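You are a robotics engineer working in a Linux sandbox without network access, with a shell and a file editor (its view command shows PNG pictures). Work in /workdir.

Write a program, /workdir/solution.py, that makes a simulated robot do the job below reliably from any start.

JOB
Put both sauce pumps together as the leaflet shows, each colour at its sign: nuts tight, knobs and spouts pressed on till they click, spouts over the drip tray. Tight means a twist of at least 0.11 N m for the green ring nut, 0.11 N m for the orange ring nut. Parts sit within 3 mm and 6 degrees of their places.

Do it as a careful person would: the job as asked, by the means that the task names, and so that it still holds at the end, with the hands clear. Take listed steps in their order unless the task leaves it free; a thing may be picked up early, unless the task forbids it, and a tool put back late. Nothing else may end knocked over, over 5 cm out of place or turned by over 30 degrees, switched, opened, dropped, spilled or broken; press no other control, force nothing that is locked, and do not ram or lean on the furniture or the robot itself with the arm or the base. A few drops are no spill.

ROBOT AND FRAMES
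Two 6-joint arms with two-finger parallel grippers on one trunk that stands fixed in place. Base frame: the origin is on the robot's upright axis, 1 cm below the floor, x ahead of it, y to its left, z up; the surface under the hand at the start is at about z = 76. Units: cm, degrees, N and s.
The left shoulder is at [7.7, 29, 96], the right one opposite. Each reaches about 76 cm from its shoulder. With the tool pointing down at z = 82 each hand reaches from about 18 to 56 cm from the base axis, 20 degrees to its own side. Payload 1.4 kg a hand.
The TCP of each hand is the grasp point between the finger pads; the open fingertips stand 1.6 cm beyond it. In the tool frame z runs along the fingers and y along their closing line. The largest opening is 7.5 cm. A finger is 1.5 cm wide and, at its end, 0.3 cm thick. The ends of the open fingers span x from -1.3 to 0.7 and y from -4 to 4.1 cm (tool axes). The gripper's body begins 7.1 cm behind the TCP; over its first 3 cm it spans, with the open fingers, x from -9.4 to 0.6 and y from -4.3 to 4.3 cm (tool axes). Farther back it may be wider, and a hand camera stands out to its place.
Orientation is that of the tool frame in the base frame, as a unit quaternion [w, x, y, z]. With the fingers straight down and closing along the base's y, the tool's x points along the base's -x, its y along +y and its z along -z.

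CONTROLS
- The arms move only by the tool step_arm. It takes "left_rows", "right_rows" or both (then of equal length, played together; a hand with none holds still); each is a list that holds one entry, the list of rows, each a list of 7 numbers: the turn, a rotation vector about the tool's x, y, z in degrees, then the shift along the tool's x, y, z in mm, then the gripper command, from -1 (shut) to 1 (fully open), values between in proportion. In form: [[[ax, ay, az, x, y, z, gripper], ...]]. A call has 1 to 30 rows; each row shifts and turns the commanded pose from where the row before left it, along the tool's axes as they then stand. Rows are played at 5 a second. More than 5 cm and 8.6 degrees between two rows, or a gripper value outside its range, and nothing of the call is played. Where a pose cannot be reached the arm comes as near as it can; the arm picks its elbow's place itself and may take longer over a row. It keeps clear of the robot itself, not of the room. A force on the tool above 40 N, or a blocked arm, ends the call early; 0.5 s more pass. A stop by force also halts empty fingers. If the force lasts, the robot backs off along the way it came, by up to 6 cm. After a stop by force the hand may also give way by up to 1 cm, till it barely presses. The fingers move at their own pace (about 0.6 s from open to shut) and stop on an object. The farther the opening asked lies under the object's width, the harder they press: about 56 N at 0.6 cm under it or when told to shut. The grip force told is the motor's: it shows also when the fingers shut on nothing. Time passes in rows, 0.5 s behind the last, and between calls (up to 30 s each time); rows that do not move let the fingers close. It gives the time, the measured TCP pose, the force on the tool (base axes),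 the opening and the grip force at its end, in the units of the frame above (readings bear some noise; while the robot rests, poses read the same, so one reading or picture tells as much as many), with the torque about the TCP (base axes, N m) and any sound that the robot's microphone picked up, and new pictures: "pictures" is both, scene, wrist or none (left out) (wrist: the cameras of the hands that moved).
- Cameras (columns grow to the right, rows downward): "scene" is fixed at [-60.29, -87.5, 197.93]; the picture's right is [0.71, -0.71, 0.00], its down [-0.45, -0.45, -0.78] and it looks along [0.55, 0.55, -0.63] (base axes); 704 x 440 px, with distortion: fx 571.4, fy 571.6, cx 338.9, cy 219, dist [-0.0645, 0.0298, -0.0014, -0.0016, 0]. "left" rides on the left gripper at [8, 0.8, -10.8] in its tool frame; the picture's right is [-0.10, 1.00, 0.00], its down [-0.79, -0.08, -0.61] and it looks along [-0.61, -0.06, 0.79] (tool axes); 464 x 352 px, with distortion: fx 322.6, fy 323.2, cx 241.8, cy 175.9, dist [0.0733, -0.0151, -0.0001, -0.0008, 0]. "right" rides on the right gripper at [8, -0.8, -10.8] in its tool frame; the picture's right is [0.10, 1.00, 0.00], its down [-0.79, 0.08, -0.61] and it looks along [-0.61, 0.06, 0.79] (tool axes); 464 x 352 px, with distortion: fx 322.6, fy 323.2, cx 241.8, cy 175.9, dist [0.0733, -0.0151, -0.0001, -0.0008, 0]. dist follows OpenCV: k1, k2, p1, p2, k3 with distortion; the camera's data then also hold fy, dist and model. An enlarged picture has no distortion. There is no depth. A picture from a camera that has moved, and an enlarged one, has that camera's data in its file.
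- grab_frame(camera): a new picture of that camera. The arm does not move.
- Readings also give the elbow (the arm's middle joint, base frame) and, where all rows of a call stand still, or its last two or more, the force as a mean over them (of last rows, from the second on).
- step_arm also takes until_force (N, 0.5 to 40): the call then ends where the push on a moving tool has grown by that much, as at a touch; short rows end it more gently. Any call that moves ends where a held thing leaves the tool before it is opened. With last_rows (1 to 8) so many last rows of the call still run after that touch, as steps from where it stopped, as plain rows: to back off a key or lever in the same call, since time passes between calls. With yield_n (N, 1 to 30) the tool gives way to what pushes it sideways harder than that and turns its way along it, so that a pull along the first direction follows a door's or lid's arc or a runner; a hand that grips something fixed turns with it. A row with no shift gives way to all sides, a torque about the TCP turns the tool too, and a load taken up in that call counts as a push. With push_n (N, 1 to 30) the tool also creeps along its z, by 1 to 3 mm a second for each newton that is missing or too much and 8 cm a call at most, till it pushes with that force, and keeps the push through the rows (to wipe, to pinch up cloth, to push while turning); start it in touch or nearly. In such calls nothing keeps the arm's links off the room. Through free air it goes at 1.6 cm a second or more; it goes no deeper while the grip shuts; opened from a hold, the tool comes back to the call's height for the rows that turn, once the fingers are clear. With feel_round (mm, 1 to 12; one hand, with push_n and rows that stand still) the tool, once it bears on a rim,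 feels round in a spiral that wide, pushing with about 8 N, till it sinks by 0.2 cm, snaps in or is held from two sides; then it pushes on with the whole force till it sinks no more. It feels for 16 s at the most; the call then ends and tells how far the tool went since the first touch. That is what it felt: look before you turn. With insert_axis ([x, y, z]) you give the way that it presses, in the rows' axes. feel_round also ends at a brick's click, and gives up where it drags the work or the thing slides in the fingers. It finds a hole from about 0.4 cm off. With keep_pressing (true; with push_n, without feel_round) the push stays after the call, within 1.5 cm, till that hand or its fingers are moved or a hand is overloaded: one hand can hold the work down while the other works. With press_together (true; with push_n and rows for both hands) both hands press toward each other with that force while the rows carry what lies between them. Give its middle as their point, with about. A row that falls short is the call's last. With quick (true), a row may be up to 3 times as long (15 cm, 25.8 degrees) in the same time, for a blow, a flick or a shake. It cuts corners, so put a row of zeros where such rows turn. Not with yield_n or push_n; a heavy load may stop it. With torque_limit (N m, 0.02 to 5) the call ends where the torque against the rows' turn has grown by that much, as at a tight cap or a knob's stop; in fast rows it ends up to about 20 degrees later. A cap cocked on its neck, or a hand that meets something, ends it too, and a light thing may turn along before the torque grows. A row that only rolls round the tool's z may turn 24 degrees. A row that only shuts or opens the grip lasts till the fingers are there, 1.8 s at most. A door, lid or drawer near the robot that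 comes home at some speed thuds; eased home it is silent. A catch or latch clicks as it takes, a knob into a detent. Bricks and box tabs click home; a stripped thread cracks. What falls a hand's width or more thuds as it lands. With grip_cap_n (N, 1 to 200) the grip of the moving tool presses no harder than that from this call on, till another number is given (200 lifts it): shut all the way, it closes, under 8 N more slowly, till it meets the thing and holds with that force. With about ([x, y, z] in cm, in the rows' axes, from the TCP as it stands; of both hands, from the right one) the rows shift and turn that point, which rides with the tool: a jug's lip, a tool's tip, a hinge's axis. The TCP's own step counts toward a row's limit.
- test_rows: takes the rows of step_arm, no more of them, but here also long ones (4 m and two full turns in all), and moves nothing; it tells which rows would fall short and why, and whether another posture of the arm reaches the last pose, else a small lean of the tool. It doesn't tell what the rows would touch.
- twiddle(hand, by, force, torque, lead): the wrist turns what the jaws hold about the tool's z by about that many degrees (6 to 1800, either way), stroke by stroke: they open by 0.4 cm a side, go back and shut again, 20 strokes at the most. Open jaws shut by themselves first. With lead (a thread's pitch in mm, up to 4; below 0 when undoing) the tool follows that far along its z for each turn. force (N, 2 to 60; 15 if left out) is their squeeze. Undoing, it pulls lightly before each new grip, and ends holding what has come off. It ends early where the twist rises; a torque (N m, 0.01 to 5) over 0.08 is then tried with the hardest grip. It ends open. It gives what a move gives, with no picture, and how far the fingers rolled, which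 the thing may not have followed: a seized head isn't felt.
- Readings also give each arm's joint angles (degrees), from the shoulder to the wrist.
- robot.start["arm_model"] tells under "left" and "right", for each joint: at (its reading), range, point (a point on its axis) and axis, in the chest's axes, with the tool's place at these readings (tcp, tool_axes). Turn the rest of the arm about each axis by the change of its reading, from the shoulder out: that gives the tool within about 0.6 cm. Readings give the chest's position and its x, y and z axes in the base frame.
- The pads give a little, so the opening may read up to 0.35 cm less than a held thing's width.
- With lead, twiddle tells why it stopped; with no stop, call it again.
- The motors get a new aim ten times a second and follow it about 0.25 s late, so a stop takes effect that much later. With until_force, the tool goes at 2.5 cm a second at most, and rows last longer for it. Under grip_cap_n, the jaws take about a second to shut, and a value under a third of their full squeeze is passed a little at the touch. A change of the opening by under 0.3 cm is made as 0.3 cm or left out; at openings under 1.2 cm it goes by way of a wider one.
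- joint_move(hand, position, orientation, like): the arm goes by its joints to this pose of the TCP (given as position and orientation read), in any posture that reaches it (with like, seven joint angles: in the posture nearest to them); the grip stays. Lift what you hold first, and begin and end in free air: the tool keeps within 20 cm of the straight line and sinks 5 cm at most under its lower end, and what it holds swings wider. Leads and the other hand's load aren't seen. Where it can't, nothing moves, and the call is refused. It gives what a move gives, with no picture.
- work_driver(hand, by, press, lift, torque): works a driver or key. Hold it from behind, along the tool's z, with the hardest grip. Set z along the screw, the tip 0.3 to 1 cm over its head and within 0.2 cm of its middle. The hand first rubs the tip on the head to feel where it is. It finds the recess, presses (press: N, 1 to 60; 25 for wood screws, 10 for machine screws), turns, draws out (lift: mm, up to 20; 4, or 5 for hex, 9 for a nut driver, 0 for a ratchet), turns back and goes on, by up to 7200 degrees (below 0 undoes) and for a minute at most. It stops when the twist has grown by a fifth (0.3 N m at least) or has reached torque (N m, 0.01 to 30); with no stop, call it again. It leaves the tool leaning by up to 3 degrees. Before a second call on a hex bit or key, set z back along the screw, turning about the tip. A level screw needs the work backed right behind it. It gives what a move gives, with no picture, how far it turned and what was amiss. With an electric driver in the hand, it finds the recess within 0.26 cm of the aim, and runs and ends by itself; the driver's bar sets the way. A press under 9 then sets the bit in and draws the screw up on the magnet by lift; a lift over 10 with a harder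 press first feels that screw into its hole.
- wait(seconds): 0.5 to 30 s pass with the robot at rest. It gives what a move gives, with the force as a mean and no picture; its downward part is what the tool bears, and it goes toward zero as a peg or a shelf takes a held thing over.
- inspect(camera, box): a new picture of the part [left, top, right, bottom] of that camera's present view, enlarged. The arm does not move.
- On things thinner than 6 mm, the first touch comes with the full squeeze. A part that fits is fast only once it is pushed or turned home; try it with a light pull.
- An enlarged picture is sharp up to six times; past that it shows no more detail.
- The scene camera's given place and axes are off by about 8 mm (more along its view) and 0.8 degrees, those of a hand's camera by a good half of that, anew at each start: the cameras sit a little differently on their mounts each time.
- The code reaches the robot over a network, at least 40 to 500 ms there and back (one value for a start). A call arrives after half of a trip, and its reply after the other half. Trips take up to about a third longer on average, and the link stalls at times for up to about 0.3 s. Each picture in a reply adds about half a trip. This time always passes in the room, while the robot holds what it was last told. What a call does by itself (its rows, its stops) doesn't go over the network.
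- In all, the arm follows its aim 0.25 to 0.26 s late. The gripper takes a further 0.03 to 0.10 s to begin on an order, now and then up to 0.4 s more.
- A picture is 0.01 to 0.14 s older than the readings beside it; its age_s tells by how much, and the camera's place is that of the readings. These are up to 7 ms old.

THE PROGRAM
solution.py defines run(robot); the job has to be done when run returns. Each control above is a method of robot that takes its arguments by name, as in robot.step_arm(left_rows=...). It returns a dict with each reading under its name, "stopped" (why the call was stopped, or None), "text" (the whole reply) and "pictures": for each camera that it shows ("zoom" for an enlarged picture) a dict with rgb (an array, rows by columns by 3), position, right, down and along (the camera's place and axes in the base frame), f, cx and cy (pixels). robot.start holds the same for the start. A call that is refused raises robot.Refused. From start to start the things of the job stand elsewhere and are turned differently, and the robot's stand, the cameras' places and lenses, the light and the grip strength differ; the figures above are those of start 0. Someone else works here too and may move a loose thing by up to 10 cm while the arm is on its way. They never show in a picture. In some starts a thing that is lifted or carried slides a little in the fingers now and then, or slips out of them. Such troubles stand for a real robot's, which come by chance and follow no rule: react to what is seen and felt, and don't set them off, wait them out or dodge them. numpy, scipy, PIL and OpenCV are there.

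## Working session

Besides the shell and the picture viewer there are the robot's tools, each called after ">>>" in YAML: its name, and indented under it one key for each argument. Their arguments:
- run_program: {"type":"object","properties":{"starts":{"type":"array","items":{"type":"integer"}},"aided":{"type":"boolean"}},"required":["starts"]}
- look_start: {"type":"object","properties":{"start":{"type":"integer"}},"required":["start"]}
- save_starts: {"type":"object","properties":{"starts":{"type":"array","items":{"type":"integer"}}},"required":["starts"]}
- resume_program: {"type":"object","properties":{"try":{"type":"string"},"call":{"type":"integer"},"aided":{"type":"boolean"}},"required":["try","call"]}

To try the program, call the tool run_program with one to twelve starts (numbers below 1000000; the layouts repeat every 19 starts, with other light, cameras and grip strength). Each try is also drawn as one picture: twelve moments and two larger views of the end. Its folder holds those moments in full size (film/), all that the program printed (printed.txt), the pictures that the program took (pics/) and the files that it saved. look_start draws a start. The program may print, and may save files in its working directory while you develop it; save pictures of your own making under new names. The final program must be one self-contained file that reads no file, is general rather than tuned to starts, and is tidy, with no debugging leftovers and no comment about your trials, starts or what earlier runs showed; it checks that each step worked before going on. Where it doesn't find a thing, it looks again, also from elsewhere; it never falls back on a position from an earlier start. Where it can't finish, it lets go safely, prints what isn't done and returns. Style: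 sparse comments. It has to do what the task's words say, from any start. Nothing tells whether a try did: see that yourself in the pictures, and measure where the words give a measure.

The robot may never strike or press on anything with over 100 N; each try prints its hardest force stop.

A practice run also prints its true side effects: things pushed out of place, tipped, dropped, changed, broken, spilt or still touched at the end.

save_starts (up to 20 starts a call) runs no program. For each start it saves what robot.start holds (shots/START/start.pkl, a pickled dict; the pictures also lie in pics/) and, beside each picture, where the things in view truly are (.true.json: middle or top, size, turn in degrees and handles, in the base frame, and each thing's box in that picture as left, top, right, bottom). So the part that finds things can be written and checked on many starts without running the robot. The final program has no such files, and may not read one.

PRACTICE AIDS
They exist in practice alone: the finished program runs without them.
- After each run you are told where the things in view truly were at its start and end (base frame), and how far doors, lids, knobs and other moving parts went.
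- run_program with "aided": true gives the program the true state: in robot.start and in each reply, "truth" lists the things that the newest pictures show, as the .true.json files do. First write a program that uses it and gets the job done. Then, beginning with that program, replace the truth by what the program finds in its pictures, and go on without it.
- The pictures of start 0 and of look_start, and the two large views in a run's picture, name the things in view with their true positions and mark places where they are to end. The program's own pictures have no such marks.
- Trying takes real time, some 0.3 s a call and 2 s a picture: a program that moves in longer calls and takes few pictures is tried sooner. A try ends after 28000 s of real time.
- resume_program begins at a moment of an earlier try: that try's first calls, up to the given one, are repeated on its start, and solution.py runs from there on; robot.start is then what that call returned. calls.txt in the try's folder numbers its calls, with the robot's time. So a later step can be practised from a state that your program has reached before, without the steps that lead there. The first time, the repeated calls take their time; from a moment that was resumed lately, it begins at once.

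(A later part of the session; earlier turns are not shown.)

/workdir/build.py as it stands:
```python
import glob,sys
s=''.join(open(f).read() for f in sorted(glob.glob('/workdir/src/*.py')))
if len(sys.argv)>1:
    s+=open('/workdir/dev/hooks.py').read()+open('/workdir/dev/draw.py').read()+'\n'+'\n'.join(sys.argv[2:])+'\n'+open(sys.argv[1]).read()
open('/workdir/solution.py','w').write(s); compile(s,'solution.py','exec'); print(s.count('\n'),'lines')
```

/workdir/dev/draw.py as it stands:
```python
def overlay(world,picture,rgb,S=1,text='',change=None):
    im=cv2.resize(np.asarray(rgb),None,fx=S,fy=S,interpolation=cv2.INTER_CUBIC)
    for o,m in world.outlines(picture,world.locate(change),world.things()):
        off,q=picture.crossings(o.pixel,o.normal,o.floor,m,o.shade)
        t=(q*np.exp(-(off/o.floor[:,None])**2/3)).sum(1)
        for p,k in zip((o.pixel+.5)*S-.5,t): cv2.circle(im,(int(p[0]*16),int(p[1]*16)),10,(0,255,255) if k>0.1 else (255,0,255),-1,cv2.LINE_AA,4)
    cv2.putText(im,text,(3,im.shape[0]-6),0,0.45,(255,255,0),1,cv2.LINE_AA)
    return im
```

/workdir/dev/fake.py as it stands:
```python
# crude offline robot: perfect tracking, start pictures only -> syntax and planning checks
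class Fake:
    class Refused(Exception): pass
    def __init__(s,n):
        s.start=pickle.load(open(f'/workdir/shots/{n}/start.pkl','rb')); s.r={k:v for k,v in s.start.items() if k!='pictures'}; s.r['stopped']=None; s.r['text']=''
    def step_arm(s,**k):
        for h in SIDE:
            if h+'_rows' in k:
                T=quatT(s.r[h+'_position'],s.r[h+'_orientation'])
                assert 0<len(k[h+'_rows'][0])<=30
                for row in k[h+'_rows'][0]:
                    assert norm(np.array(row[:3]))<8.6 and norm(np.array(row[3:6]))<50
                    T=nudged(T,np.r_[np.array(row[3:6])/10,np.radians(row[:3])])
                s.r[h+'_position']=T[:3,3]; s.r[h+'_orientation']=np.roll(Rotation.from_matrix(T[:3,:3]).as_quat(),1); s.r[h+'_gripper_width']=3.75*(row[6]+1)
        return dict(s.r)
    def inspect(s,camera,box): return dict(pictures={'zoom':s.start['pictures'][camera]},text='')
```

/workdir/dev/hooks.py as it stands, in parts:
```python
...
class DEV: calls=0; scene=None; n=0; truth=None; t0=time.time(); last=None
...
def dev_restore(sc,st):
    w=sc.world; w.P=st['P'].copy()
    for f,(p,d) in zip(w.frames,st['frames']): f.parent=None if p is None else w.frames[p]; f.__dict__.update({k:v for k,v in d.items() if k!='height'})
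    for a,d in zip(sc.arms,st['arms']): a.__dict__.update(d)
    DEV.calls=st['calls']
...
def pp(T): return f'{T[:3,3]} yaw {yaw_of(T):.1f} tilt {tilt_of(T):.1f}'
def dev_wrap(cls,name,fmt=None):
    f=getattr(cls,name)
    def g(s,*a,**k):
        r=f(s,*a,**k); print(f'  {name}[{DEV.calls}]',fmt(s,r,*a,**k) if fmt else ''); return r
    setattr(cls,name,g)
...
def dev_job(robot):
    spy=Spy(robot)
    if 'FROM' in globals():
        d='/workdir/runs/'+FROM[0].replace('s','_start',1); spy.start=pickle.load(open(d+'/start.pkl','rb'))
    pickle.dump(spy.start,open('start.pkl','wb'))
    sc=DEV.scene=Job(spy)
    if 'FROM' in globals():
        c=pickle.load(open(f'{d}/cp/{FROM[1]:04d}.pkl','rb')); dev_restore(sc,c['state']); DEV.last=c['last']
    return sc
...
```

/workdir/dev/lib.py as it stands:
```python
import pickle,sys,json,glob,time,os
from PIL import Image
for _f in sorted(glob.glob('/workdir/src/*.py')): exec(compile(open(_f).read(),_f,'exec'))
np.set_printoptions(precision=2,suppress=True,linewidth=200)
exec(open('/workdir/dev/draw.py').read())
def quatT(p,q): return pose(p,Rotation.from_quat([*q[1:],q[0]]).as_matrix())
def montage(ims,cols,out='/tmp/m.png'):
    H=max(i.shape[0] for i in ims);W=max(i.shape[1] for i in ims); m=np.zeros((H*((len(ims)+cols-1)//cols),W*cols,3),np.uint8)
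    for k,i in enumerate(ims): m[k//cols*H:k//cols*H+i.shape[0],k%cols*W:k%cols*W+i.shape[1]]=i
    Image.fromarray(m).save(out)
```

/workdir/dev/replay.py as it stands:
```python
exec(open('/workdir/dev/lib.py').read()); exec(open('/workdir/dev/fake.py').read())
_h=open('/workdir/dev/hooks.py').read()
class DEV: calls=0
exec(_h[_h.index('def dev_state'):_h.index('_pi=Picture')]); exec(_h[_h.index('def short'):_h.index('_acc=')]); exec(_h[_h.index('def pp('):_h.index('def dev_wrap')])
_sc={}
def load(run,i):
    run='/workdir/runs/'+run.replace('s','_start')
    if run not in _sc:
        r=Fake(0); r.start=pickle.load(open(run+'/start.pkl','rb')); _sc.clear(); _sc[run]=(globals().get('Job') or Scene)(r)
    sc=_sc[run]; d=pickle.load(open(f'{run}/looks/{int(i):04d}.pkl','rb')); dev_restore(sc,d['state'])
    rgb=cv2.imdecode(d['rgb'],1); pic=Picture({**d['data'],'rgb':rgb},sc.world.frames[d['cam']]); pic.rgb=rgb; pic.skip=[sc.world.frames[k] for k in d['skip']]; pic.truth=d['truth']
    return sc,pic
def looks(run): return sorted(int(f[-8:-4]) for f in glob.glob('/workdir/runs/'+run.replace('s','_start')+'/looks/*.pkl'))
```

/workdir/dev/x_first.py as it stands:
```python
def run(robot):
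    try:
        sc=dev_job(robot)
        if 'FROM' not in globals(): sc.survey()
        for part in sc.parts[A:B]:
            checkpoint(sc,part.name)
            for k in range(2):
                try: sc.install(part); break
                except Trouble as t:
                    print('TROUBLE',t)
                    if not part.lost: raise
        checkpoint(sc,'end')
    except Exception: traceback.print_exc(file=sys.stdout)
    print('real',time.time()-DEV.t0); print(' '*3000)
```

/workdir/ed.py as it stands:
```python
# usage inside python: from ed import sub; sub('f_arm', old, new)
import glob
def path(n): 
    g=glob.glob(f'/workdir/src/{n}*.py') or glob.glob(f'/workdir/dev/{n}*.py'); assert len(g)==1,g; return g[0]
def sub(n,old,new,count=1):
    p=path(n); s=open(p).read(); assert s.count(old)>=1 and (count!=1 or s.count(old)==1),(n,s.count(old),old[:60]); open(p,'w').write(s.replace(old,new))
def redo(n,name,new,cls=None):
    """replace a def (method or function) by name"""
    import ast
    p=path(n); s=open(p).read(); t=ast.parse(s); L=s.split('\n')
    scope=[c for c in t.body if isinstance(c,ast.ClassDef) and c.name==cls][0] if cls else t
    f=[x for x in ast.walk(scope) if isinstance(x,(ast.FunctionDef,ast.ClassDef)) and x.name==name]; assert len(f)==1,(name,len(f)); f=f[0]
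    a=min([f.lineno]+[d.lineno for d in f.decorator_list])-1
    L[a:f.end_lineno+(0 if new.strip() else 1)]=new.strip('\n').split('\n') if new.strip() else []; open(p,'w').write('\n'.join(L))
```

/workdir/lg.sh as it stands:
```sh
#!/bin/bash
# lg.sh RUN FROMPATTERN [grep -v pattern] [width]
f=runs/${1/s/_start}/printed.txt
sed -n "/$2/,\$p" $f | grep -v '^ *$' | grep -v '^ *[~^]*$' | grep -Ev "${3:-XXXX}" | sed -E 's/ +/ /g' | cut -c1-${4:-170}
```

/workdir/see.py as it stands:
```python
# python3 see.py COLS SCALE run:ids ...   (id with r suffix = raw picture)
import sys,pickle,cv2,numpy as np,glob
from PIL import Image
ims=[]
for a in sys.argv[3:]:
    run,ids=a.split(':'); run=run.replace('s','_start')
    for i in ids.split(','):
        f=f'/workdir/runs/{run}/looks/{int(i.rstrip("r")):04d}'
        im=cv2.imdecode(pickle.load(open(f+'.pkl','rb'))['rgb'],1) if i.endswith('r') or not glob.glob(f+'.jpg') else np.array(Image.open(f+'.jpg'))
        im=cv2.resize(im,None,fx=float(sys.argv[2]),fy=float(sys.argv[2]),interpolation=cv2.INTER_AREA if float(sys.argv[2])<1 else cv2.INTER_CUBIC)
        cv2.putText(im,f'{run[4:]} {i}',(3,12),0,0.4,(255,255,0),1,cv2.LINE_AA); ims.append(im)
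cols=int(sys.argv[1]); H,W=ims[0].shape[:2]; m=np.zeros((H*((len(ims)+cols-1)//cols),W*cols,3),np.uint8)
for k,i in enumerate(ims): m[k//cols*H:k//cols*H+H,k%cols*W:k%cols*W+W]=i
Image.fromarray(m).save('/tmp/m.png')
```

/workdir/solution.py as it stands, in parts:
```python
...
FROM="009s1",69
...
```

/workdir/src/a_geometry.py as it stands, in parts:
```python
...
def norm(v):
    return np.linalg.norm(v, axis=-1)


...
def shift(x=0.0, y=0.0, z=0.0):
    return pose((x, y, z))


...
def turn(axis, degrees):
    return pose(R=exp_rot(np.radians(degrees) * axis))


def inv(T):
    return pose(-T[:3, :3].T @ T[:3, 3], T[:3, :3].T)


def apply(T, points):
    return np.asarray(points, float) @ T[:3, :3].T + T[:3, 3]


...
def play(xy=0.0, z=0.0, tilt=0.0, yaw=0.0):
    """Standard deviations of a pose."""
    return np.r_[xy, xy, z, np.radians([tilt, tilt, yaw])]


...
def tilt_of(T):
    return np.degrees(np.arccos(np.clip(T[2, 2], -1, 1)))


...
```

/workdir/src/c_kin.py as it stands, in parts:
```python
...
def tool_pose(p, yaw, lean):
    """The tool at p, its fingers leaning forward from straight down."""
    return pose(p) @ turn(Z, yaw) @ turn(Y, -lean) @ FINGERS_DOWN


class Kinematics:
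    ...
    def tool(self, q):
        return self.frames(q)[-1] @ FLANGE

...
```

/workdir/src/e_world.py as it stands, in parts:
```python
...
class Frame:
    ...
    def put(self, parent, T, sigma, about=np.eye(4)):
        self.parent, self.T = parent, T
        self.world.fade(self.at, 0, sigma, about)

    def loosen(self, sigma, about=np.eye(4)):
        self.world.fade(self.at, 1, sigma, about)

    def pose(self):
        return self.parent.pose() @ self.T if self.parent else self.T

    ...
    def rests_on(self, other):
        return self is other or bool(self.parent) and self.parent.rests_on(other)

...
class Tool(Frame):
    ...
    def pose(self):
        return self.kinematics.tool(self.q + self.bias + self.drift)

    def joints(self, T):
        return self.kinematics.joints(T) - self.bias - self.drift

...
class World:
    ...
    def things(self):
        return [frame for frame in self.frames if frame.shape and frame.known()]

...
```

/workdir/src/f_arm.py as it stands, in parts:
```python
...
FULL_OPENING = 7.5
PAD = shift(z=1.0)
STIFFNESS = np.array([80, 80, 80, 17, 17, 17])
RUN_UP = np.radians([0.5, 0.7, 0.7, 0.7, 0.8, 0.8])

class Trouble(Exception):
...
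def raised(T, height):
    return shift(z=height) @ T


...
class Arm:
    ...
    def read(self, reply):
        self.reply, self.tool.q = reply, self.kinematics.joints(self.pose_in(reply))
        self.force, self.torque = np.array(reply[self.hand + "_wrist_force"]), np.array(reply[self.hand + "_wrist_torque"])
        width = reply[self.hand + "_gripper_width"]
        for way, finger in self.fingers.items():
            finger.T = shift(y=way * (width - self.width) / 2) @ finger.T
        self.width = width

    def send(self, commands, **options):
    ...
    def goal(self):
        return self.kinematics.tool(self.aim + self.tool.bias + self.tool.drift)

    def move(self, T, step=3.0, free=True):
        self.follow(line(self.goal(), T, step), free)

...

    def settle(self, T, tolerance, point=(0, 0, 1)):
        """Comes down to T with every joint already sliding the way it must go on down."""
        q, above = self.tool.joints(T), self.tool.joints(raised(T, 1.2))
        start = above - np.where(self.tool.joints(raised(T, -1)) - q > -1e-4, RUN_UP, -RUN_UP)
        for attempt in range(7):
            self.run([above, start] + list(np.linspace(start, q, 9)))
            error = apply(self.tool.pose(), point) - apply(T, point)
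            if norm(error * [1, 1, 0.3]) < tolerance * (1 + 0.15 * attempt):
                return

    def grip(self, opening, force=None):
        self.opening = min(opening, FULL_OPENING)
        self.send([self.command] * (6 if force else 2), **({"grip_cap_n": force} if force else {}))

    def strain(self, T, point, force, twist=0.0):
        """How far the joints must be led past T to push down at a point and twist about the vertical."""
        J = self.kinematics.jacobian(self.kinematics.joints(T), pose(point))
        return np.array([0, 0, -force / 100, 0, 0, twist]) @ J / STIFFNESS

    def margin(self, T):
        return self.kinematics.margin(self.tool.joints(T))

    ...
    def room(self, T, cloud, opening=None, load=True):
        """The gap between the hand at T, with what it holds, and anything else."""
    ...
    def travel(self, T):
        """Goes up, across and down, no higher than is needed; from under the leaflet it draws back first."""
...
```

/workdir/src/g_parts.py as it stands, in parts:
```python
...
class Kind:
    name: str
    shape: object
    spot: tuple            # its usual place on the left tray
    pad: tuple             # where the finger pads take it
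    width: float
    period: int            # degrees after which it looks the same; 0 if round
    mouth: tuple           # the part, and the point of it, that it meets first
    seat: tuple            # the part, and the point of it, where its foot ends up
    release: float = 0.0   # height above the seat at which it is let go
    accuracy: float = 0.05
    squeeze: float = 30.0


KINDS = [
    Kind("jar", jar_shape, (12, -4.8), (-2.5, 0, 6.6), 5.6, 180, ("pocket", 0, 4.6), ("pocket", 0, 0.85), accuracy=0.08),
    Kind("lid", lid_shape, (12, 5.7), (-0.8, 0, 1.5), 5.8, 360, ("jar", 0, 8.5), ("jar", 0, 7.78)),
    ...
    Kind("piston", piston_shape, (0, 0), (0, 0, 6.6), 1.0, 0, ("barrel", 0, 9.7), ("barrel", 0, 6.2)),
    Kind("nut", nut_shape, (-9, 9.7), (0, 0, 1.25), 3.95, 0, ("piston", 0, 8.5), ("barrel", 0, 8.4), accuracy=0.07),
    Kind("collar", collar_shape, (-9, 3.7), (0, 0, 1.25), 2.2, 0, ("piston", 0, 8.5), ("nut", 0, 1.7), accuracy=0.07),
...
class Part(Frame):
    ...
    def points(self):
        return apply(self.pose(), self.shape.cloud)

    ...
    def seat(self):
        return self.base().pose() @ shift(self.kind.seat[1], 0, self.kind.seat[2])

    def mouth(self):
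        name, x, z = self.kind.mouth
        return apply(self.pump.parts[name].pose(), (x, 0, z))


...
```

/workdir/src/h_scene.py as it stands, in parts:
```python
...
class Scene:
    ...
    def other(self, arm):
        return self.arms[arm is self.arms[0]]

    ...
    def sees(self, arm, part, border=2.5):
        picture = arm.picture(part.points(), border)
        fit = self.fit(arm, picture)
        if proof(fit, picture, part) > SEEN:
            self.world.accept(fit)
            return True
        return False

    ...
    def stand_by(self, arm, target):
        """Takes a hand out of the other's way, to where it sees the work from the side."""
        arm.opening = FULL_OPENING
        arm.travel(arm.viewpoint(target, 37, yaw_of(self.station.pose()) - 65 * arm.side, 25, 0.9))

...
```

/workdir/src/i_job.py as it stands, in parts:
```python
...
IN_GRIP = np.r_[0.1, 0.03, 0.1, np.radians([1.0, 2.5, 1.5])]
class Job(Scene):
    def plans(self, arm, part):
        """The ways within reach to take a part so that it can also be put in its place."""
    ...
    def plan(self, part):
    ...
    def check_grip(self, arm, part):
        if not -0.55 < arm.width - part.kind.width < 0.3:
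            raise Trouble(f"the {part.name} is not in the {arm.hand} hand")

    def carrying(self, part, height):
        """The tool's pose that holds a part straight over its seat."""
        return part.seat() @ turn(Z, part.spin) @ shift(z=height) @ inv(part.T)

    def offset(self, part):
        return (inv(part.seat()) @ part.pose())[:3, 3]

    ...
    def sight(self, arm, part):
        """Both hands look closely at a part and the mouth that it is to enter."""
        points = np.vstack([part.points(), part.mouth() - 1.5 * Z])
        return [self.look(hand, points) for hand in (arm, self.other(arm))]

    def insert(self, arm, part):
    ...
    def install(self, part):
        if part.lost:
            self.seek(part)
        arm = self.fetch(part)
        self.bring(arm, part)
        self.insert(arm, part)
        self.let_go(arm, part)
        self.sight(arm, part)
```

```bash
cd /workdir && ./lg.sh 010s1 'move.85' | head -12; python3 see.py 3 0.8 010s1:88,89,101,102,104,105
```

```text
 move[85] right err [-0.53 -0.02 -1.21] F [-1.8 -0.6 -1.9] M [-0.01 0.02 0.02]
 move[87] right err [-0. -0.2 -0.99] F [4.2 3.1 0.7] M [-0.02 0.07 0.03]
 travel[87] right to [45.65 -2.4 92.9 ] err [-0. -0.2 -0.99] q [ 36. 50. -45. 73. -9. 40.]
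 look 88 l x1.0 lfing:81 lfing:60 stat:62 gtray:78 gjar:81 gbarr:69 gball:53 otray:73 ojar:81 obarr:37 ospri:40
 look 89 r x1.0 stat:69 gtray:72 gjar:88 otray:83 ojar:74 olid:44 obarr:61
 settle[95] err [-0.02 -0.05 -0.05] F [ 1.4 0.8 -0.7]
 look 96 r x1.1 stat:78 gjar:86 otray:83 ojar:73 obarr:68
 look 97 l x2.7 lfing:65 stat:68 gjar:85 otray:60 ojar:79 obarr:52
 sight[97] orange jar off [ 0.25 -0.23 4.34] yaw -0.3 tilt 0.2 pad [-0.27 -0.01 0.71]
 settle[100] err [-0.01 -0.04 0.04] F [ 2.3 0.9 -0.4]
 look 101 r x1.1 stat:83 gjar:87 otray:81 ojar:71 obarr:68
 look 102 l x2.7 lfing:64 stat:65 gjar:86 otray:61 ojar:81 obarr:37
```

View /tmp/m.png

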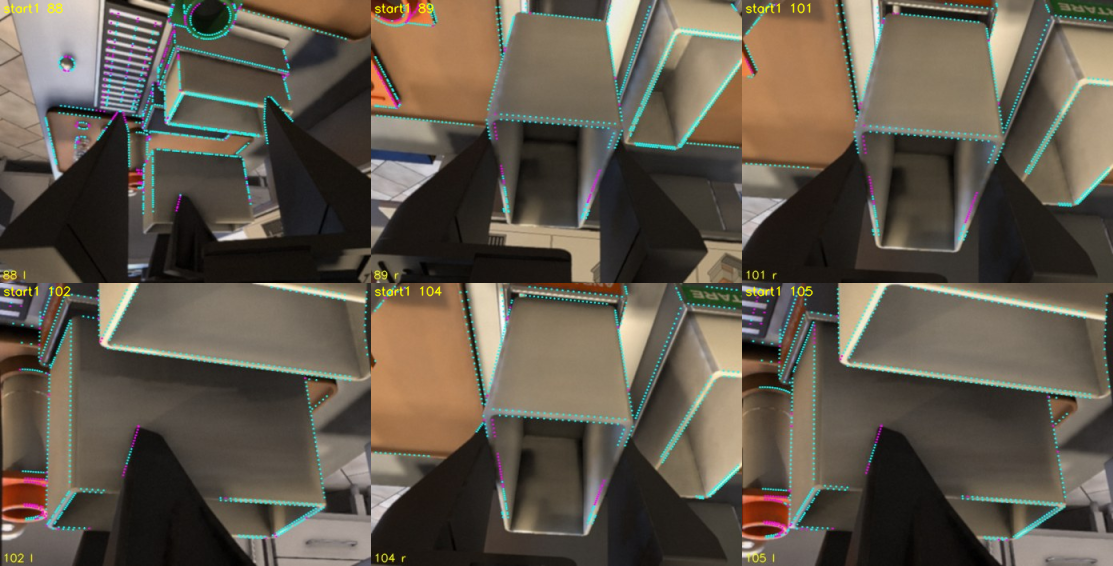

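```bash
cd /workdir && cat > /tmp/e.py <<'E'
import sys; sys.path.insert(0,'/workdir')
from ed import *
sub('hooks',"""c=pickle.load(open(f'{d}/cp/{FROM[1]:04d}.pkl','rb')); dev_restore(sc,c['state']); DEV.last=c['last']""",
"""f=f'{d}/cp/{FROM[1]:04d}.pkl'; c=pickle.load(open(f if os.path.exists(f) else f.replace('/cp/','/looks/'),'rb')); dev_restore(sc,c['state']); DEV.last=c.get('last',{'time_s':0})""")
E
python3 /tmp/e.py; head -3 runs/010_start1/calls.txt; sed -n 95,99p runs/010_start1/calls.txt; cat > dev/x_desc.py <<'E'
def run(robot):
    try:
        sc=dev_job(robot); part=sc.parts[1]; arm=sc.arms[1]
        for k in range(5):
            T=shift(0.07*(-1)**k,0.05*(k%3))@sc.carrying(part,6.5)
            arm.settle(T,0.06,part.T[:3,3]); sc.sight(arm,part); o0=sc.offset(part); print('X settle qerr',np.degrees(arm.tool.q-arm.aim),arm.way)
            for j in range(3):
                q0,a0=arm.tool.q,arm.aim
                arm.move(raised(arm.goal(),-0.5),0.15,free=False); print('X   off',sc.offset(part)-o0,'dq',np.degrees(arm.tool.q-q0),'want',np.degrees(arm.aim-a0))
            sc.sight(arm,part); print('X   seen',sc.offset(part)-o0)
    except Exception: traceback.print_exc(file=sys.stdout)
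    print('real',time.time()-DEV.t0); print(' '*3000)
E
python3 build.py dev/x_desc.py 'FROM="010s1",97'
```

```text
1 1.7 s step_arm
2 3.3 s step_arm
3 6.2 s step_arm
95 181.4 s step_arm
96 181.5 s inspect
97 181.8 s inspect
98 184.9 s step_arm
99 187.7 s step_arm
1485 lines
```

>>> resume_program:
  try: "010_start1"
  call: 97

```text
start 1: the program ran to its end; ended at 285 s after 62 calls; force stops 0; side effects: pumps jar andalouse is still touched; picture: runs/011_start1/film.png
truly, at the start (base frame, cm): sauce station middle [45.5, 3.3, 77.1], turned -94.0 degrees; sauce jar middle [55.2, 20.5, 79.5], turned -92.0 degrees; green jar lid middle [55.6, 31.0, 76.7], turned -92.0 degrees; green pump barrel middle [43.1, 19.0, 80.1], turned -92.0 degrees; valve ball middle [32.3, 3.0, 75.6], turned -157.0 degrees; pump spring middle [34.3, 24.4, 77.3], turned -92.0 degrees; green piston middle [43.4, 25.8, 79.5], turned -92.0 degrees; portion collar middle [34.6, 29.9, 76.1], turned -92.0 degrees; sauce jar middle [53.8, -14.9, 79.5], turned -94.0 degrees; orange jar lid middle [53.2, -25.4, 76.7], turned -94.0 degrees; orange pump barrel middle [42.0, -12.2, 80.1], turned -94.0 degrees; valve ball middle [36.6, -10.7, 76.1], turned -99.0 degrees; pump spring middle [32.7, -16.6, 77.3], turned -94.0 degrees; orange piston middle [41.6, -19.0, 79.5], turned -94.0 degrees; portion collar middle [32.3, -22.1, 76.1], turned -94.0 degrees; green ring nut middle [34.8, 35.9, 76.1], turned -92.0 degrees
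truly, at the end (base frame, cm): sauce station middle [45.5, 3.3, 77.1], turned -94.0 degrees; sauce jar middle [49.2, 7.9, 79.8], turned -94.0 degrees; green jar lid middle [55.6, 31.0, 76.7], turned -92.0 degrees; green pump barrel middle [43.1, 19.0, 80.1], turned -92.0 degrees; valve ball middle [32.3, 3.0, 75.6], turned -157.0 degrees; pump spring middle [34.3, 24.4, 77.3], turned -92.0 degrees; green piston middle [43.4, 25.8, 79.5], turned -92.0 degrees; portion collar middle [34.6, 29.9, 76.1], turned -92.0 degrees; sauce jar middle [48.7, -1.4, 85.2], turned -93.0 degrees; orange jar lid middle [53.2, -25.4, 76.7], turned -94.0 degrees; orange pump barrel middle [42.0, -12.2, 80.1], turned -94.0 degrees; valve ball middle [36.6, -10.7, 76.1], turned -99.0 degrees; pump spring middle [32.7, -16.6, 77.3], turned -94.0 degrees; orange piston middle [41.6, -19.0, 79.5], turned -94.0 degrees; portion collar middle [32.3, -22.1, 76.1], turned -94.0 degrees; green ring nut middle [34.8, 35.9, 76.1], turned -92.0 degrees
```

```bash
cd /workdir && ls runs | tail -2; grep -E '^X|settle|Err' runs/011_start1/printed.txt | sed -E 's/ +/ /g'
```

```text
010_start1
011_start1
 settle[102] err [0.01 0.07 0.16] F [ 1. -1. -0.6]
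X settle qerr [ 0.07 -0.09 -0.19 0.16 -0.03 0.19] [ 1. 1. 1. -1. 1. 1.]
X off [ 0.02 0.05 -0.56] dq [-0.01 0.04 1.22 -1.32 0.09 -0.01] want [ 0. 0.01 1.11 -1.13 -0. 0. ]
X off [ 0.1 0.09 -0.94] dq [-0.04 0.01 0.86 -1.04 0.03 -0.04] want [-0. 0.04 1.06 -1.1 0. 0. ]
X off [-0.03 0.02 -1.67] dq [ 0.1 0.06 1.53 -1.35 -0.13 0.1 ] want [-0. 0.07 1.01 -1.08 0. -0. ]
X seen [-0.02 -0.02 -1.69]
 settle[115] err [0.09 0.03 0.15] F [-1.4 -1.7 -0.4]
X settle qerr [ 0.09 -0.31 0.28 -0.3 -0.25 -0.03] [ 1. 1. 1. -1. 1. 1.]
X off [ 0.1 0.15 -0.06] dq [ 0. 0.13 -0.07 -0.29 0.11 0. ] want [-0. 0.03 1.08 -1.11 0. 0. ]
X off [ 0.05 0.13 -0.53] dq [-0.01 0.03 1.01 -0.95 0.07 0. ] want [ 0. 0.06 1.03 -1.09 -0. 0. ]
X off [-0.01 0.05 -1.16] dq [ 0.02 -0.07 1.55 -1.41 -0.09 0.01] want [ 0. 0.09 0.98 -1.07 0. 0. ]
X seen [ 0.01 0.08 -1.14]
 settle[129] err [ 0.26 -0. 0.23] F [ 1. 0.1 -0.9]
X settle qerr [-0.08 -0.09 -0.26 -0.1 -0.18 -0.22] [ 1. 1. 1. -1. 1. 1.]
X off [-0.06 0.03 -0.27] dq [ 0.04 0.09 0.42 -0.42 0.06 0.06] want [ 0. 0.02 1.09 -1.12 0. 0. ]
X off [-0.18 -0.07 -0.94] dq [ 0.02 0.1 1.31 -1.09 -0.05 0.04] want [ 0. 0.05 1.04 -1.09 -0. 0. ]
X off [-0.13 0.03 -1.33] dq [ 0.04 0.07 0.77 -1. 0.01 0.03] want [ 0. 0.08 0.99 -1.07 -0. 0. ]
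X seen [-0.12 0.01 -1.31]
 settle[138] err [-0.02 0.01 0.03] F [1.4 0.7 0.1]
X settle qerr [-0.02 0.09 -0.23 0.21 0.12 -0.06] [ 1. 1. 1. -1. 1. 1.]
X off [-0.07 -0.01 -0.62] dq [ 0.01 0.01 1.38 -1.3 0.07 0.02] want [ 0. 0.04 1.07 -1.11 0. 0. ]
X off [-0.14 -0.09 -1.25] dq [-0.02 0.05 1.3 -1.18 -0.01 -0.01] want [-0. 0.06 1.02 -1.09 0. -0. ]
X off [ 0.01 0.05 -1.39] dq [ 0.04 -0.06 0.48 -0.84 -0.05 0.12] want [ 0. 0.09 0.97 -1.07 0. 0. ]
X seen [ 0.05 0.06 -1.36]
 settle[152] err [ 0.02 -0.01 -0.14] F [-1.9 -1.1 -2.3]
X settle qerr [ 0.09 -0.01 0.36 -0.37 -0.25 0.08] [ 1. 1. 1. -1. 1. 1.]
X off [ 0.08 0.24 -0. ] dq [-0.04 -0.09 0.21 -0.56 0.39 -0.02] want [ 0. 0.03 1.09 -1.12 -0. 0. ]
X off [ 0.1 0.27 -0.34] dq [ 0.01 0.12 0.57 -0.68 -0. 0.01] want [-0. 0.06 1.04 -1.09 0. -0. ]
X off [ 0.06 0.21 -1. ] dq [-0.03 -0.11 1.7 -1.59 0.01 -0.03] want [ 0. 0.08 0.99 -1.07 0. 0. ]
X seen [ 0.03 0.22 -1.02]
```

```bash
cd /workdir && cat > dev/x_desc.py <<'E'
def run(robot):
    try:
        sc=dev_job(robot); part=sc.parts[1]; rng=np.random.default_rng(0)
        for arm in sc.arms[::-1]:
          T0=sc.carrying(part,7.5) if arm.side<0 else tool_pose((45,22,92),-20,20); pt=part.T[:3,3] if arm.side<0 else (0,0,6)
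          arm.travel(T0); arm.settle(T0,0.3)
          for name,n,up,ru in(('slow',9,1.2,1),('mid',5,1.2,1),('fast',3,1.2,1),('big',7,2.0,2.5),('bigfast',4,2.0,2.5),('ease',12,2.0,2.5),('dither',0,0,0),('vib',10,1.2,1.5)):
            E=[];D=[]
            for k in range(7):
                T=pose(rng.normal(0,.1,3))@T0
                q, above = arm.tool.joints(T), arm.tool.joints(raised(T, up)); sg=np.where(arm.tool.joints(raised(T, -1)) - q > -1e-4, 1,-1)
                start = above - sg*RUN_UP*ru
                if name=='dither': 
                    arm.run([q],free=False); arm.send([arm.kinematics.tool(q+(-1)**i*np.array([1,1,-1,1,1,1])*(arm.friction*2+0.008)*(1-i/19)) for i in range(20)])
                elif name=='ease': arm.run([above,start]+[q+(start-q)*s**2 for s in np.linspace(1,0,n)],free=False)
                elif name=='vib': arm.run([above,start]+[q+(start-q)*s-sg*0.0017*(i%2==0) for i,s in enumerate(np.linspace(1,0,n))]+[q-sg*0.0017,q]*2,free=False)
                else: arm.run([above, start] + list(np.linspace(start, q, n)),free=False)
                p=apply(arm.tool.pose(),pt); E.append(p-apply(T,pt))
                if name!='dither':
                    arm.move(raised(arm.goal(),-0.6),0.35,free=False); D.append(apply(arm.tool.pose(),pt)-p)
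            print('X',arm.hand,name,np.mean(E,0),np.std(E,0),'desc',*((np.mean(D,0),np.std(D,0)) if D else ()))
    except Exception: traceback.print_exc(file=sys.stdout)
    print('real',time.time()-DEV.t0); print(' '*3000)
E
python3 build.py dev/x_desc.py 'FROM="010s1",97'
```

```text
1496 lines
```

>>> resume_program:
  try: "010_start1"
  call: 97

```text
start 1: the program ran to its end; ended at 612 s after 228 calls; force stops 0; side effects: pumps jar andalouse is still touched; picture: runs/012_start1/film.png
truly, at the start (base frame, cm): sauce station middle [45.5, 3.3, 77.1], turned -94.0 degrees; sauce jar middle [55.2, 20.5, 79.5], turned -92.0 degrees; green jar lid middle [55.6, 31.0, 76.7], turned -92.0 degrees; green pump barrel middle [43.1, 19.0, 80.1], turned -92.0 degrees; valve ball middle [32.3, 3.0, 75.6], turned -157.0 degrees; pump spring middle [34.3, 24.4, 77.3], turned -92.0 degrees; green piston middle [43.4, 25.8, 79.5], turned -92.0 degrees; portion collar middle [34.6, 29.9, 76.1], turned -92.0 degrees; sauce jar middle [53.8, -14.9, 79.5], turned -94.0 degrees; orange jar lid middle [53.2, -25.4, 76.7], turned -94.0 degrees; orange pump barrel middle [42.0, -12.2, 80.1], turned -94.0 degrees; valve ball middle [36.6, -10.7, 76.1], turned -99.0 degrees; pump spring middle [32.7, -16.6, 77.3], turned -94.0 degrees; orange piston middle [41.6, -19.0, 79.5], turned -94.0 degrees; portion collar middle [32.3, -22.1, 76.1], turned -94.0 degrees; green ring nut middle [34.8, 35.9, 76.1], turned -92.0 degrees
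truly, at the end (base frame, cm): sauce station middle [45.5, 3.3, 77.1], turned -94.0 degrees; sauce jar middle [49.2, 7.9, 79.8], turned -94.0 degrees; green jar lid middle [55.6, 31.0, 76.7], turned -92.0 degrees; green pump barrel middle [43.1, 19.0, 80.1], turned -92.0 degrees; valve ball middle [32.3, 3.0, 75.6], turned -157.0 degrees; pump spring middle [34.3, 24.4, 77.3], turned -92.0 degrees; green piston middle [43.4, 25.8, 79.5], turned -92.0 degrees; portion collar middle [34.6, 29.9, 76.1], turned -92.0 degrees; sauce jar middle [48.8, -1.3, 87.0], turned -93.0 degrees; orange jar lid middle [53.2, -25.4, 76.7], turned -94.0 degrees; orange pump barrel middle [42.0, -12.2, 80.1], turned -94.0 degrees; valve ball middle [36.6, -10.7, 76.1], turned -99.0 degrees; pump spring middle [32.7, -16.6, 77.3], turned -94.0 degrees; orange piston middle [41.6, -19.0, 79.5], turned -94.0 degrees; portion collar middle [32.3, -22.1, 76.1], turned -94.0 degrees; green ring nut middle [34.8, 35.9, 76.1], turned -92.0 degrees
```

```bash
cd /workdir && grep -E '^X|Err|real' runs/012_start1/printed.txt | sed -E 's/ +/ /g'
```

```text
X right slow [ 0.01 -0.03 0.19] [0.08 0.06 0.28] desc [ 0. 0.04 -0.58] [0.06 0.05 0.11]
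X right mid [0.03 0.01 0.3 ] [0.13 0.11 0.27] desc [ 0.04 0.08 -0.6 ] [0.12 0.07 0.26]
X right fast [0.19 0.1 0.26] [0.07 0.1 0.21] desc [-0.05 0.01 -0.7 ] [0.06 0.06 0.16]
X right big [0.14 0.09 0.04] [0.05 0.05 0.09] desc [-0.02 -0.01 -0.61] [0.08 0.05 0.1 ]
X right bigfast [ 0.08 0.12 -0.05] [0.05 0.04 0.16] desc [ 0.05 0.04 -0.47] [0.06 0.05 0.16]
X right ease [0.27 0.09 0.03] [0.05 0.1 0.04] desc [-0.01 0.04 -0.5 ] [0.04 0.04 0.06]
X right dither [0.49 0.16 0.67] [0.11 0.07 0.24] desc
X right vib [0.23 0.21 0.19] [0.06 0.05 0.13] desc [ 0.04 0.08 -0.47] [0.08 0.02 0.13]
X left slow [ 0. 0.11 -0.12] [0.05 0.05 0.09] desc [ 0.01 0.04 -0.57] [0.05 0.05 0.09]
X left mid [ 0.04 0.12 -0.18] [0.08 0.05 0.04] desc [ 0.02 0.02 -0.57] [0.06 0.05 0.05]
X left fast [ 0.15 0.02 -0.23] [0.06 0.08 0.16] desc [-0.05 0.08 -0.57] [0.06 0.07 0.15]
X left big [ 0.1 0.05 -0.25] [0.05 0.06 0.07] desc [ 0.02 0.02 -0.52] [0.07 0.05 0.05]
X left bigfast [ 0.02 0.06 -0.37] [0.08 0.05 0.07] desc [ 0.06 0.01 -0.48] [0.08 0.05 0.08]
X left ease [ 0.14 0.05 -0.34] [0.07 0.04 0.07] desc [ 0.02 0.01 -0.57] [0.08 0.04 0.04]
X left dither [-0.01 0.06 -0.73] [0.1 0.05 0.09] desc
X left vib [ 0.17 0.18 -0.5 ] [0.07 0.03 0.04] desc [ 0.02 0.01 -0.54] [0.07 0.04 0.04]
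real 449.94907093048096
```

```bash
cd /workdir && cat > /tmp/e.py <<'E'
import sys; sys.path.insert(0,'/workdir')
from ed import *
sub('f_arm','RUN_UP = np.radians([0.5, 0.7, 0.7, 0.7, 0.8, 0.8])','RUN_UP = np.radians([0.8, 1.2, 1.2, 1.3, 1.5, 1.5])')
redo('f_arm','settle','''
    def settle(self, T, tolerance, point=(0, 0, 1)):
        """Eases down to T with every joint already sliding the way it must go on down."""
        q, above = self.tool.joints(T), self.tool.joints(raised(T, 1.2))
        start = above - np.where(q - above > -1e-3, RUN_UP, -RUN_UP)
        for attempt in range(4):
            self.run([self.tool.joints(raised(self.goal(), 0.8)), start] + [q + (start - q) * s * s for s in np.linspace(1, 0, 11)])
            error = apply(self.tool.pose(), point) - apply(T, point)
            if norm(error * [1, 1, 0.4]) < tolerance * (1 + 0.2 * attempt):
                return
''')
sub('f_arm','''    def margin(self, T):''','''    def bear(self, T, point, force, radius=0.0, twist=0.0):
        """Presses straight down at a point of the hand at T, circling and twisting about it if asked."""
        angles = np.linspace(0, 2.5 * np.pi, 11) if radius else []
        path = [pose(point + radius * np.array([np.cos(a), np.sin(a), 0])) @ turn(Z, twist * np.sin(1.6 * a)) @ pose(-point) @ T
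                for a in angles]
        joints = [self.tool.joints(P) for P in [T] * 2 + path + [T] * 2]
        self.run(joints, False, self.strain(T, point, force))

    def margin(self, T):''')
redo('i_job','carrying','''
    def carrying(self, part, height):
        """The tool's pose that holds a part at some height on the way to its seat."""
        return part.on_way(height) @ inv(part.T)
''')
redo('i_job','offset','')
sub('g_p','''    def mouth(self):''','''    def rise(self):
        return apply(inv(self.seat()), self.pose()[:3, 3])[2]

    def on_way(self, height):
        x, y, depth = apply(inv(self.seat()), self.mouth())
        share = np.clip(height / depth, 0, 1)
        return self.seat() @ shift(x * share, y * share, height) @ turn(Z, self.spin)

    def miss(self):
        return norm(self.pose()[:3, 3] - self.on_way(self.rise())[:3, 3])

    def mouth(self):''')
redo('i_job','insert','''
    def work_in(self, arm, part, height, goal):
        """Lowers a part to a height, then presses lightly, in ever wider circles, till it has sunk to the goal."""
        arm.move(self.carrying(part, height), 0.3, free=False)
        for radius in (0, 0.15, 0.3, 0.45, 0.6):
            if part.rise() < goal:
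                break
            level = max(height, part.rise() - 0.3)
            arm.bear(self.carrying(part, level), part.on_way(level)[:3, 3], 3.0, radius, 6 * radius * bool(part.kind.period))
        return part.rise() < goal

    def insert(self, arm, part):
        kind, depth = part.kind, part.mouth()[2] - part.seat()[2, 3]
        for attempt in range(4):
            for _ in range(3):
                arm.settle(self.carrying(part, depth + 0.5), kind.accuracy, part.T[:3, 3])
                self.sight(arm, part)
                if part.miss() < 1.3 * kind.accuracy:
                    break
            if self.work_in(arm, part, depth - 0.3, depth - 0.45) and self.work_in(arm, part, kind.release, kind.release + 0.15):
                return
            part.loosen(IN_GRIP, inv(part.T) @ PAD)
            self.sight(arm, part)
            arm.move(self.carrying(part, depth + 1), 0.5, free=False)
        raise Trouble(f"the {part.name} does not go in")
''')
sub('g_p','accuracy: float = 0.05','accuracy: float = 0.08'); sub('g_p',', accuracy=0.08',''); sub('g_p',', accuracy=0.07','',0)
sub('i_job','''                self.insert''','''                self.insert''') if 0 else None
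open('/workdir/dev/hooks.py','a').write('''
dev_wrap(Arm,'bear',lambda s,r,T,p,*a:f'{a} d {apply(s.tool.pose()@inv(T),p)-p} F {s.force} M {s.torque}')
dev_wrap(Job,'work_in',lambda s,r,arm,part,h,g:f'{r} rise {part.rise():.2f} goal {g:.2f} miss {part.miss():.2f}')
''')
E
python3 /tmp/e.py; python3 build.py dev/x_first.py 'A,B=1,12' 'FROM="009s1",69'
```

```text
1513 lines
```

>>> resume_program:
  try: "009_start1"
  call: 69

```text
start 1: the program ran to its end; ended at 146 s after 10 calls; force stops 0; side effects: pumps jar andalouse is still touched; picture: runs/013_start1/film.png
truly, at the start (base frame, cm): sauce station middle [45.5, 3.3, 77.1], turned -94.0 degrees; sauce jar middle [55.2, 20.5, 79.5], turned -92.0 degrees; green jar lid middle [55.6, 31.0, 76.7], turned -92.0 degrees; green pump barrel middle [43.1, 19.0, 80.1], turned -92.0 degrees; valve ball middle [32.3, 3.0, 75.6], turned -157.0 degrees; pump spring middle [34.3, 24.4, 77.3], turned -92.0 degrees; green piston middle [43.4, 25.8, 79.5], turned -92.0 degrees; portion collar middle [34.6, 29.9, 76.1], turned -92.0 degrees; sauce jar middle [53.8, -14.9, 79.5], turned -94.0 degrees; orange jar lid middle [53.2, -25.4, 76.7], turned -94.0 degrees; orange pump barrel middle [42.0, -12.2, 80.1], turned -94.0 degrees; valve ball middle [36.6, -10.7, 76.1], turned -99.0 degrees; pump spring middle [32.7, -16.6, 77.3], turned -94.0 degrees; orange piston middle [41.6, -19.0, 79.5], turned -94.0 degrees; portion collar middle [32.3, -22.1, 76.1], turned -94.0 degrees; green ring nut middle [34.8, 35.9, 76.1], turned -92.0 degrees
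truly, at the end (base frame, cm): sauce station middle [45.5, 3.3, 77.1], turned -94.0 degrees; sauce jar middle [49.2, 7.9, 79.8], turned -94.0 degrees; green jar lid middle [55.6, 31.0, 76.7], turned -92.0 degrees; green pump barrel middle [43.1, 19.0, 80.1], turned -92.0 degrees; valve ball middle [32.3, 3.0, 75.6], turned -157.0 degrees; pump spring middle [34.3, 24.4, 77.3], turned -92.0 degrees; green piston middle [43.4, 25.8, 79.5], turned -92.0 degrees; portion collar middle [34.6, 29.9, 76.1], turned -92.0 degrees; sauce jar middle [53.9, -14.0, 79.7], turned -95.0 degrees; orange jar lid middle [53.2, -25.4, 76.7], turned -94.0 degrees; orange pump barrel middle [42.0, -12.2, 80.1], turned -94.0 degrees; valve ball middle [36.6, -10.7, 76.1], turned -99.0 degrees; pump spring middle [32.7, -16.6, 77.3], turned -94.0 degrees; orange piston middle [41.6, -19.0, 79.5], turned -94.0 degrees; portion collar middle [32.3, -22.1, 76.1], turned -94.0 degrees; green ring nut middle [34.8, 35.9, 76.1], turned -92.0 degrees
```

```bash
cd /workdir && ./lg.sh 013s1 'grip' 'look|travel|settle|move|sees' 130 | head -120
```

```text
 grip[79] right (0, 30.0) width 0.25 F [ 0.2 -0.2 3.9] grip 31.0
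TROUBLE the orange jar is not in the right hand
Traceback (most recent call last):
 File "solution.py", line 1507, in run
 try: sc.install(part); break
 File "solution.py", line 1405, in install
 arm = self.fetch(part)
 File "solution.py", line 1343, in fetch
 self.check_grip(arm, part)
 File "solution.py", line 1349, in check_grip
 raise Trouble(f"the {part.name} is not in the {arm.hand} hand")
<run_path>.Trouble: the orange jar is not in the right hand
real 33.09272336959839
```

```bash
cd /workdir && ./lg.sh 013s1 '==' | head -16; ls runs/013_start1/looks;  python3 see.py 3 0.8 013s1:$(ls runs/013_start1/looks | grep pkl | sed 's/.pkl//' | paste -sd,)
```

```text
== orange jar @call 69 t=117 real=0
 plan[69] orange jar right cost 12 lean 15 yaw -5 spin 0
 travel[70] left to [42.72 17.12 91.24] err [ 0. -0.29 0.25] q [-14. 19. 7. 50. -20. 50.]
 travel[71] right to [ 50.74 -15.88 87.87] err [ 0.17 -0.29 0.26] q [ 18. 43. -24. 55. -6. 22.]
 look 72 r x1.1 rfing:63 rfing:81 stat:73 otray:80 ojar:85 olid:71
 sees[72] orange jar True [ 53.57 -16.07 74.88] yaw -5.2 tilt 0.1
 settle[76] err [0.12 0.48 0.57] F [-0.3 1.4 6. ]
 look 77 r x1.0 rfing:59 rfing:76 stat:77 otray:75 ojar:7 olid:60
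 move[78] right err [-0.95 -1.35 -1.72] F [-0.4 -0.5 1.4] M [0.03 0.04 0. ]
 grip[79] right (0, 30.0) width 0.25 F [ 0.2 -0.2 3.9] grip 31.0
TROUBLE the orange jar is not in the right hand
Traceback (most recent call last):
 File "solution.py", line 1507, in run
 try: sc.install(part); break
 File "solution.py", line 1405, in install
 arm = self.fetch(part)
0072.jpg
0072.pkl
0077.jpg
0077.pkl
```

View /tmp/m.png

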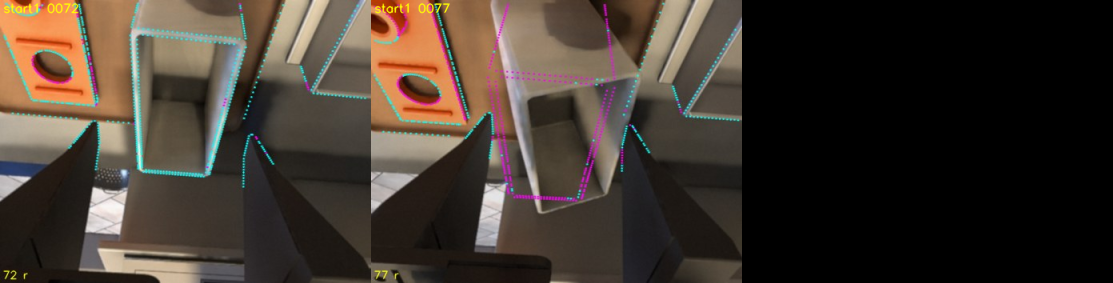

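```bash
cd /workdir && cat > /tmp/e.py <<'E'
import sys; sys.path.insert(0,'/workdir')
from ed import *
redo('i_job','fetch','''
    def confirm(self, arm, part):
        part.loosen(play(0.05, 0, 0, 0.5), pose(R=part.pose()[:3, :3].T))
        if not self.sees(arm, part, 3.5):
            part.lost = True
            raise Trouble(f"the {part.name} is not where it was")

    def fetch(self, part):
        _, arm, pick, part.spin = self.plan(part)
        grasp, hover = inv(part.pose()) @ pick, part.points()[:, 2].max() - (pick @ PAD)[2, 3] + 1.8
        self.stand_by(self.other(arm), part.mouth())
        arm.opening = min(part.kind.width + 3.0, FULL_OPENING)
        arm.travel(raised(pick, hover + 1.5))
        self.confirm(arm, part)
        arm.opening = min(part.kind.width + 1.6, FULL_OPENING)
        arm.settle(raised(part.pose() @ grasp, hover), 0.2)
        self.confirm(arm, part)
        arm.move(part.pose() @ grasp, 0.45)
        if norm((arm.tool.pose() - arm.goal())[:3, 3]) > 0.6:
            raise Trouble(f"the {arm.hand} hand met something at the {part.name}")
        arm.grip(0, part.kind.squeeze)
        held = inv(arm.tool.pose()) @ part.pose()
        held = shift(y=-apply(held, part.kind.pad)[1]) @ held
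        part.put(arm.tool, held, IN_GRIP, inv(held) @ PAD)
        self.check_grip(arm, part)
        arm.move(raised(arm.goal(), 3.5), 0.6)
        return arm
''')
E
python3 /tmp/e.py; python3 build.py dev/x_first.py 'A,B=1,12' 'FROM="009s1",69'
```

```text
1518 lines
```

>>> resume_program:
  try: "009_start1"
  call: 69

```text
start 1: the program ran to its end; ended at 241 s after 65 calls; force stops 0; side effects: none; picture: runs/014_start1/film.png
truly, at the start (base frame, cm): sauce station middle [45.5, 3.3, 77.1], turned -94.0 degrees; sauce jar middle [55.2, 20.5, 79.5], turned -92.0 degrees; green jar lid middle [55.6, 31.0, 76.7], turned -92.0 degrees; green pump barrel middle [43.1, 19.0, 80.1], turned -92.0 degrees; valve ball middle [32.3, 3.0, 75.6], turned -157.0 degrees; pump spring middle [34.3, 24.4, 77.3], turned -92.0 degrees; green piston middle [43.4, 25.8, 79.5], turned -92.0 degrees; portion collar middle [34.6, 29.9, 76.1], turned -92.0 degrees; sauce jar middle [53.8, -14.9, 79.5], turned -94.0 degrees; orange jar lid middle [53.2, -25.4, 76.7], turned -94.0 degrees; orange pump barrel middle [42.0, -12.2, 80.1], turned -94.0 degrees; valve ball middle [36.6, -10.7, 76.1], turned -99.0 degrees; pump spring middle [32.7, -16.6, 77.3], turned -94.0 degrees; orange piston middle [41.6, -19.0, 79.5], turned -94.0 degrees; portion collar middle [32.3, -22.1, 76.1], turned -94.0 degrees; green ring nut middle [34.8, 35.9, 76.1], turned -92.0 degrees
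truly, at the end (base frame, cm): sauce station middle [45.5, 3.3, 77.1], turned -94.0 degrees; sauce jar middle [49.2, 8.0, 79.8], turned -94.0 degrees; green jar lid middle [49.1, 8.0, 84.8], turned -94.0 degrees; green pump barrel middle [43.1, 19.0, 80.1], turned -92.0 degrees; valve ball middle [32.3, 3.0, 75.6], turned -157.0 degrees; pump spring middle [34.3, 24.4, 77.3], turned -92.0 degrees; green piston middle [43.4, 25.8, 79.5], turned -92.0 degrees; portion collar middle [34.6, 29.9, 76.1], turned -92.0 degrees; sauce jar middle [48.6, -1.6, 79.8], turned -94.0 degrees; orange jar lid middle [53.2, -25.4, 76.7], turned -94.0 degrees; orange pump barrel middle [42.0, -12.2, 80.1], turned -94.0 degrees; valve ball middle [36.6, -10.7, 76.1], turned -99.0 degrees; pump spring middle [32.7, -16.6, 77.3], turned -94.0 degrees; orange piston middle [41.6, -19.0, 79.5], turned -94.0 degrees; portion collar middle [32.3, -22.1, 76.1], turned -94.0 degrees; green ring nut middle [34.8, 35.9, 76.1], turned -92.0 degrees
```

```bash
cd /workdir && ./lg.sh 014s1 'grip' 'look|travel|settle|move|sees' 130 | head -120
```

```text
 grip[86] right (0, 30.0) width 5.57 F [-1. 0.2 1.1] grip 29.4
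 sight[95] orange jar off [-0.3 0.2 4.24] yaw -0.0 tilt 0.2 pad [-0.19 -0.02 1.04]
 sight[98] orange jar off [ 0.1 -0. 4.26] yaw 0.1 tilt 0.2 pad [-0.19 -0.02 1.04]
 bear[100] (3.0, 0, 0) d [-0.1 -0.15 -0.8 ] F [1.6 0.1 1.4] M [-0.03 -0.02 0.02]
 work_in[100] True rise 2.65 goal 3.30 miss 0.18
 bear[102] (3.0, 0, 0) d [ 0.02 -0.04 -0.05] F [-0.5 -0.8 4. ] M [-0.16 0.05 -0.05]
 work_in[102] True rise -0.05 goal 0.15 miss 0.04
 grip[103] right (6.8,) width 6.76 F [-0.1 0.7 -0.3] grip 0.0
 sight[106] orange jar off [-0.03 -0.02 0. ] yaw -0.1 tilt 0.3
== green lid @call 106 t=190 real=74
 plan[106] green lid left cost 5 lean 15 yaw -4 spin 0
 grip[114] left (0, 30.0) width 5.73 F [0.4 0.1 0.8] grip 29.3
 sight[124] green lid off [-0.1 -0.21 1.23] yaw -0.1 tilt 0.1 pad [-0.13 -0. 0.92]
 sight[127] green lid off [0.03 0.01 1.05] yaw -0.1 tilt 0.2 pad [-0.12 -0. 0.91]
 bear[129] (3.0, 0, 0) d [-0.1 0.12 -0.39] F [-0.1 -0.4 3. ] M [-0.08 -0.02 -0.03]
 work_in[129] True rise 0.03 goal 0.27 miss 0.16
 work_in[130] True rise 0.05 goal 0.15 miss 0.13
 grip[131] left (7.0,) width 7.04 F [ 0.4 0.2 -0.7] grip 0.1
 sight[134] green lid off [-0.08 0.08 0.05] yaw -0.2 tilt 0.1
== orange lid @call 134 t=241 real=121
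TROUBLE no way to take the orange lid
Traceback (most recent call last):
 File "solution.py", line 1512, in run
 try: sc.install(part); break
 File "solution.py", line 1410, in install
 arm = self.fetch(part)
 File "solution.py", line 1332, in fetch
 _, arm, pick, part.spin = self.plan(part)
 File "solution.py", line 1468, in g
 r=f(s,*a,**k); print(f' {name}[{DEV.calls}]',fmt(s,r,*a,**k) if fmt else ''); return r
 File "solution.py", line 1323, in plan
 raise Trouble(f"no way to take the {part.name}")
<run_path>.Trouble: no way to take the orange lid
real 121.32099437713623
```

```bash
cd /workdir && cat >> dev/replay.py <<'E'
def loadcp(run,i):
    sc,_=load(run,looks(run)[0]); dev_restore(sc,pickle.load(open('/workdir/runs/'+run.replace('s','_start')+f'/cp/{i:04d}.pkl','rb'))['state']); return sc
def why(sc,arm,T,opening=None,ignore=()):
    return {th.name:round(float(r),2) for th in sc.world.things() if not th.rests_on(arm.tool) and th not in ignore for r in [arm.room(T,apply(th.pose(),th.shape.cloud),opening)] if r<0.7}
E
cat > /tmp/a.py <<'E'
exec(open('/workdir/dev/replay.py').read())
sc=loadcp('014s1',134); part=sc.parts[3]
for pl in sorted(sc.plans(sc.arms[1],part),key=lambda p:p.cost)[:3]:
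    place=part.seat()@turn(Z,pl.spin)@inv(part.pose())@pl.pick
    print(180-tilt_of(pl.pick),why(sc,pl.arm,pl.pick,7.4,[part]),why(sc,pl.arm,place,7.4,[part]))
print(pp(part.pose()),pp(part.pump.tray.pose()))
E
python3 /tmp/a.py
```

```text
[ 52.63 -26.58  74.93] yaw -5.0 tilt 0.2 [ 41.14 -19.83  74.9 ] yaw -4.7 tilt 0.1
```

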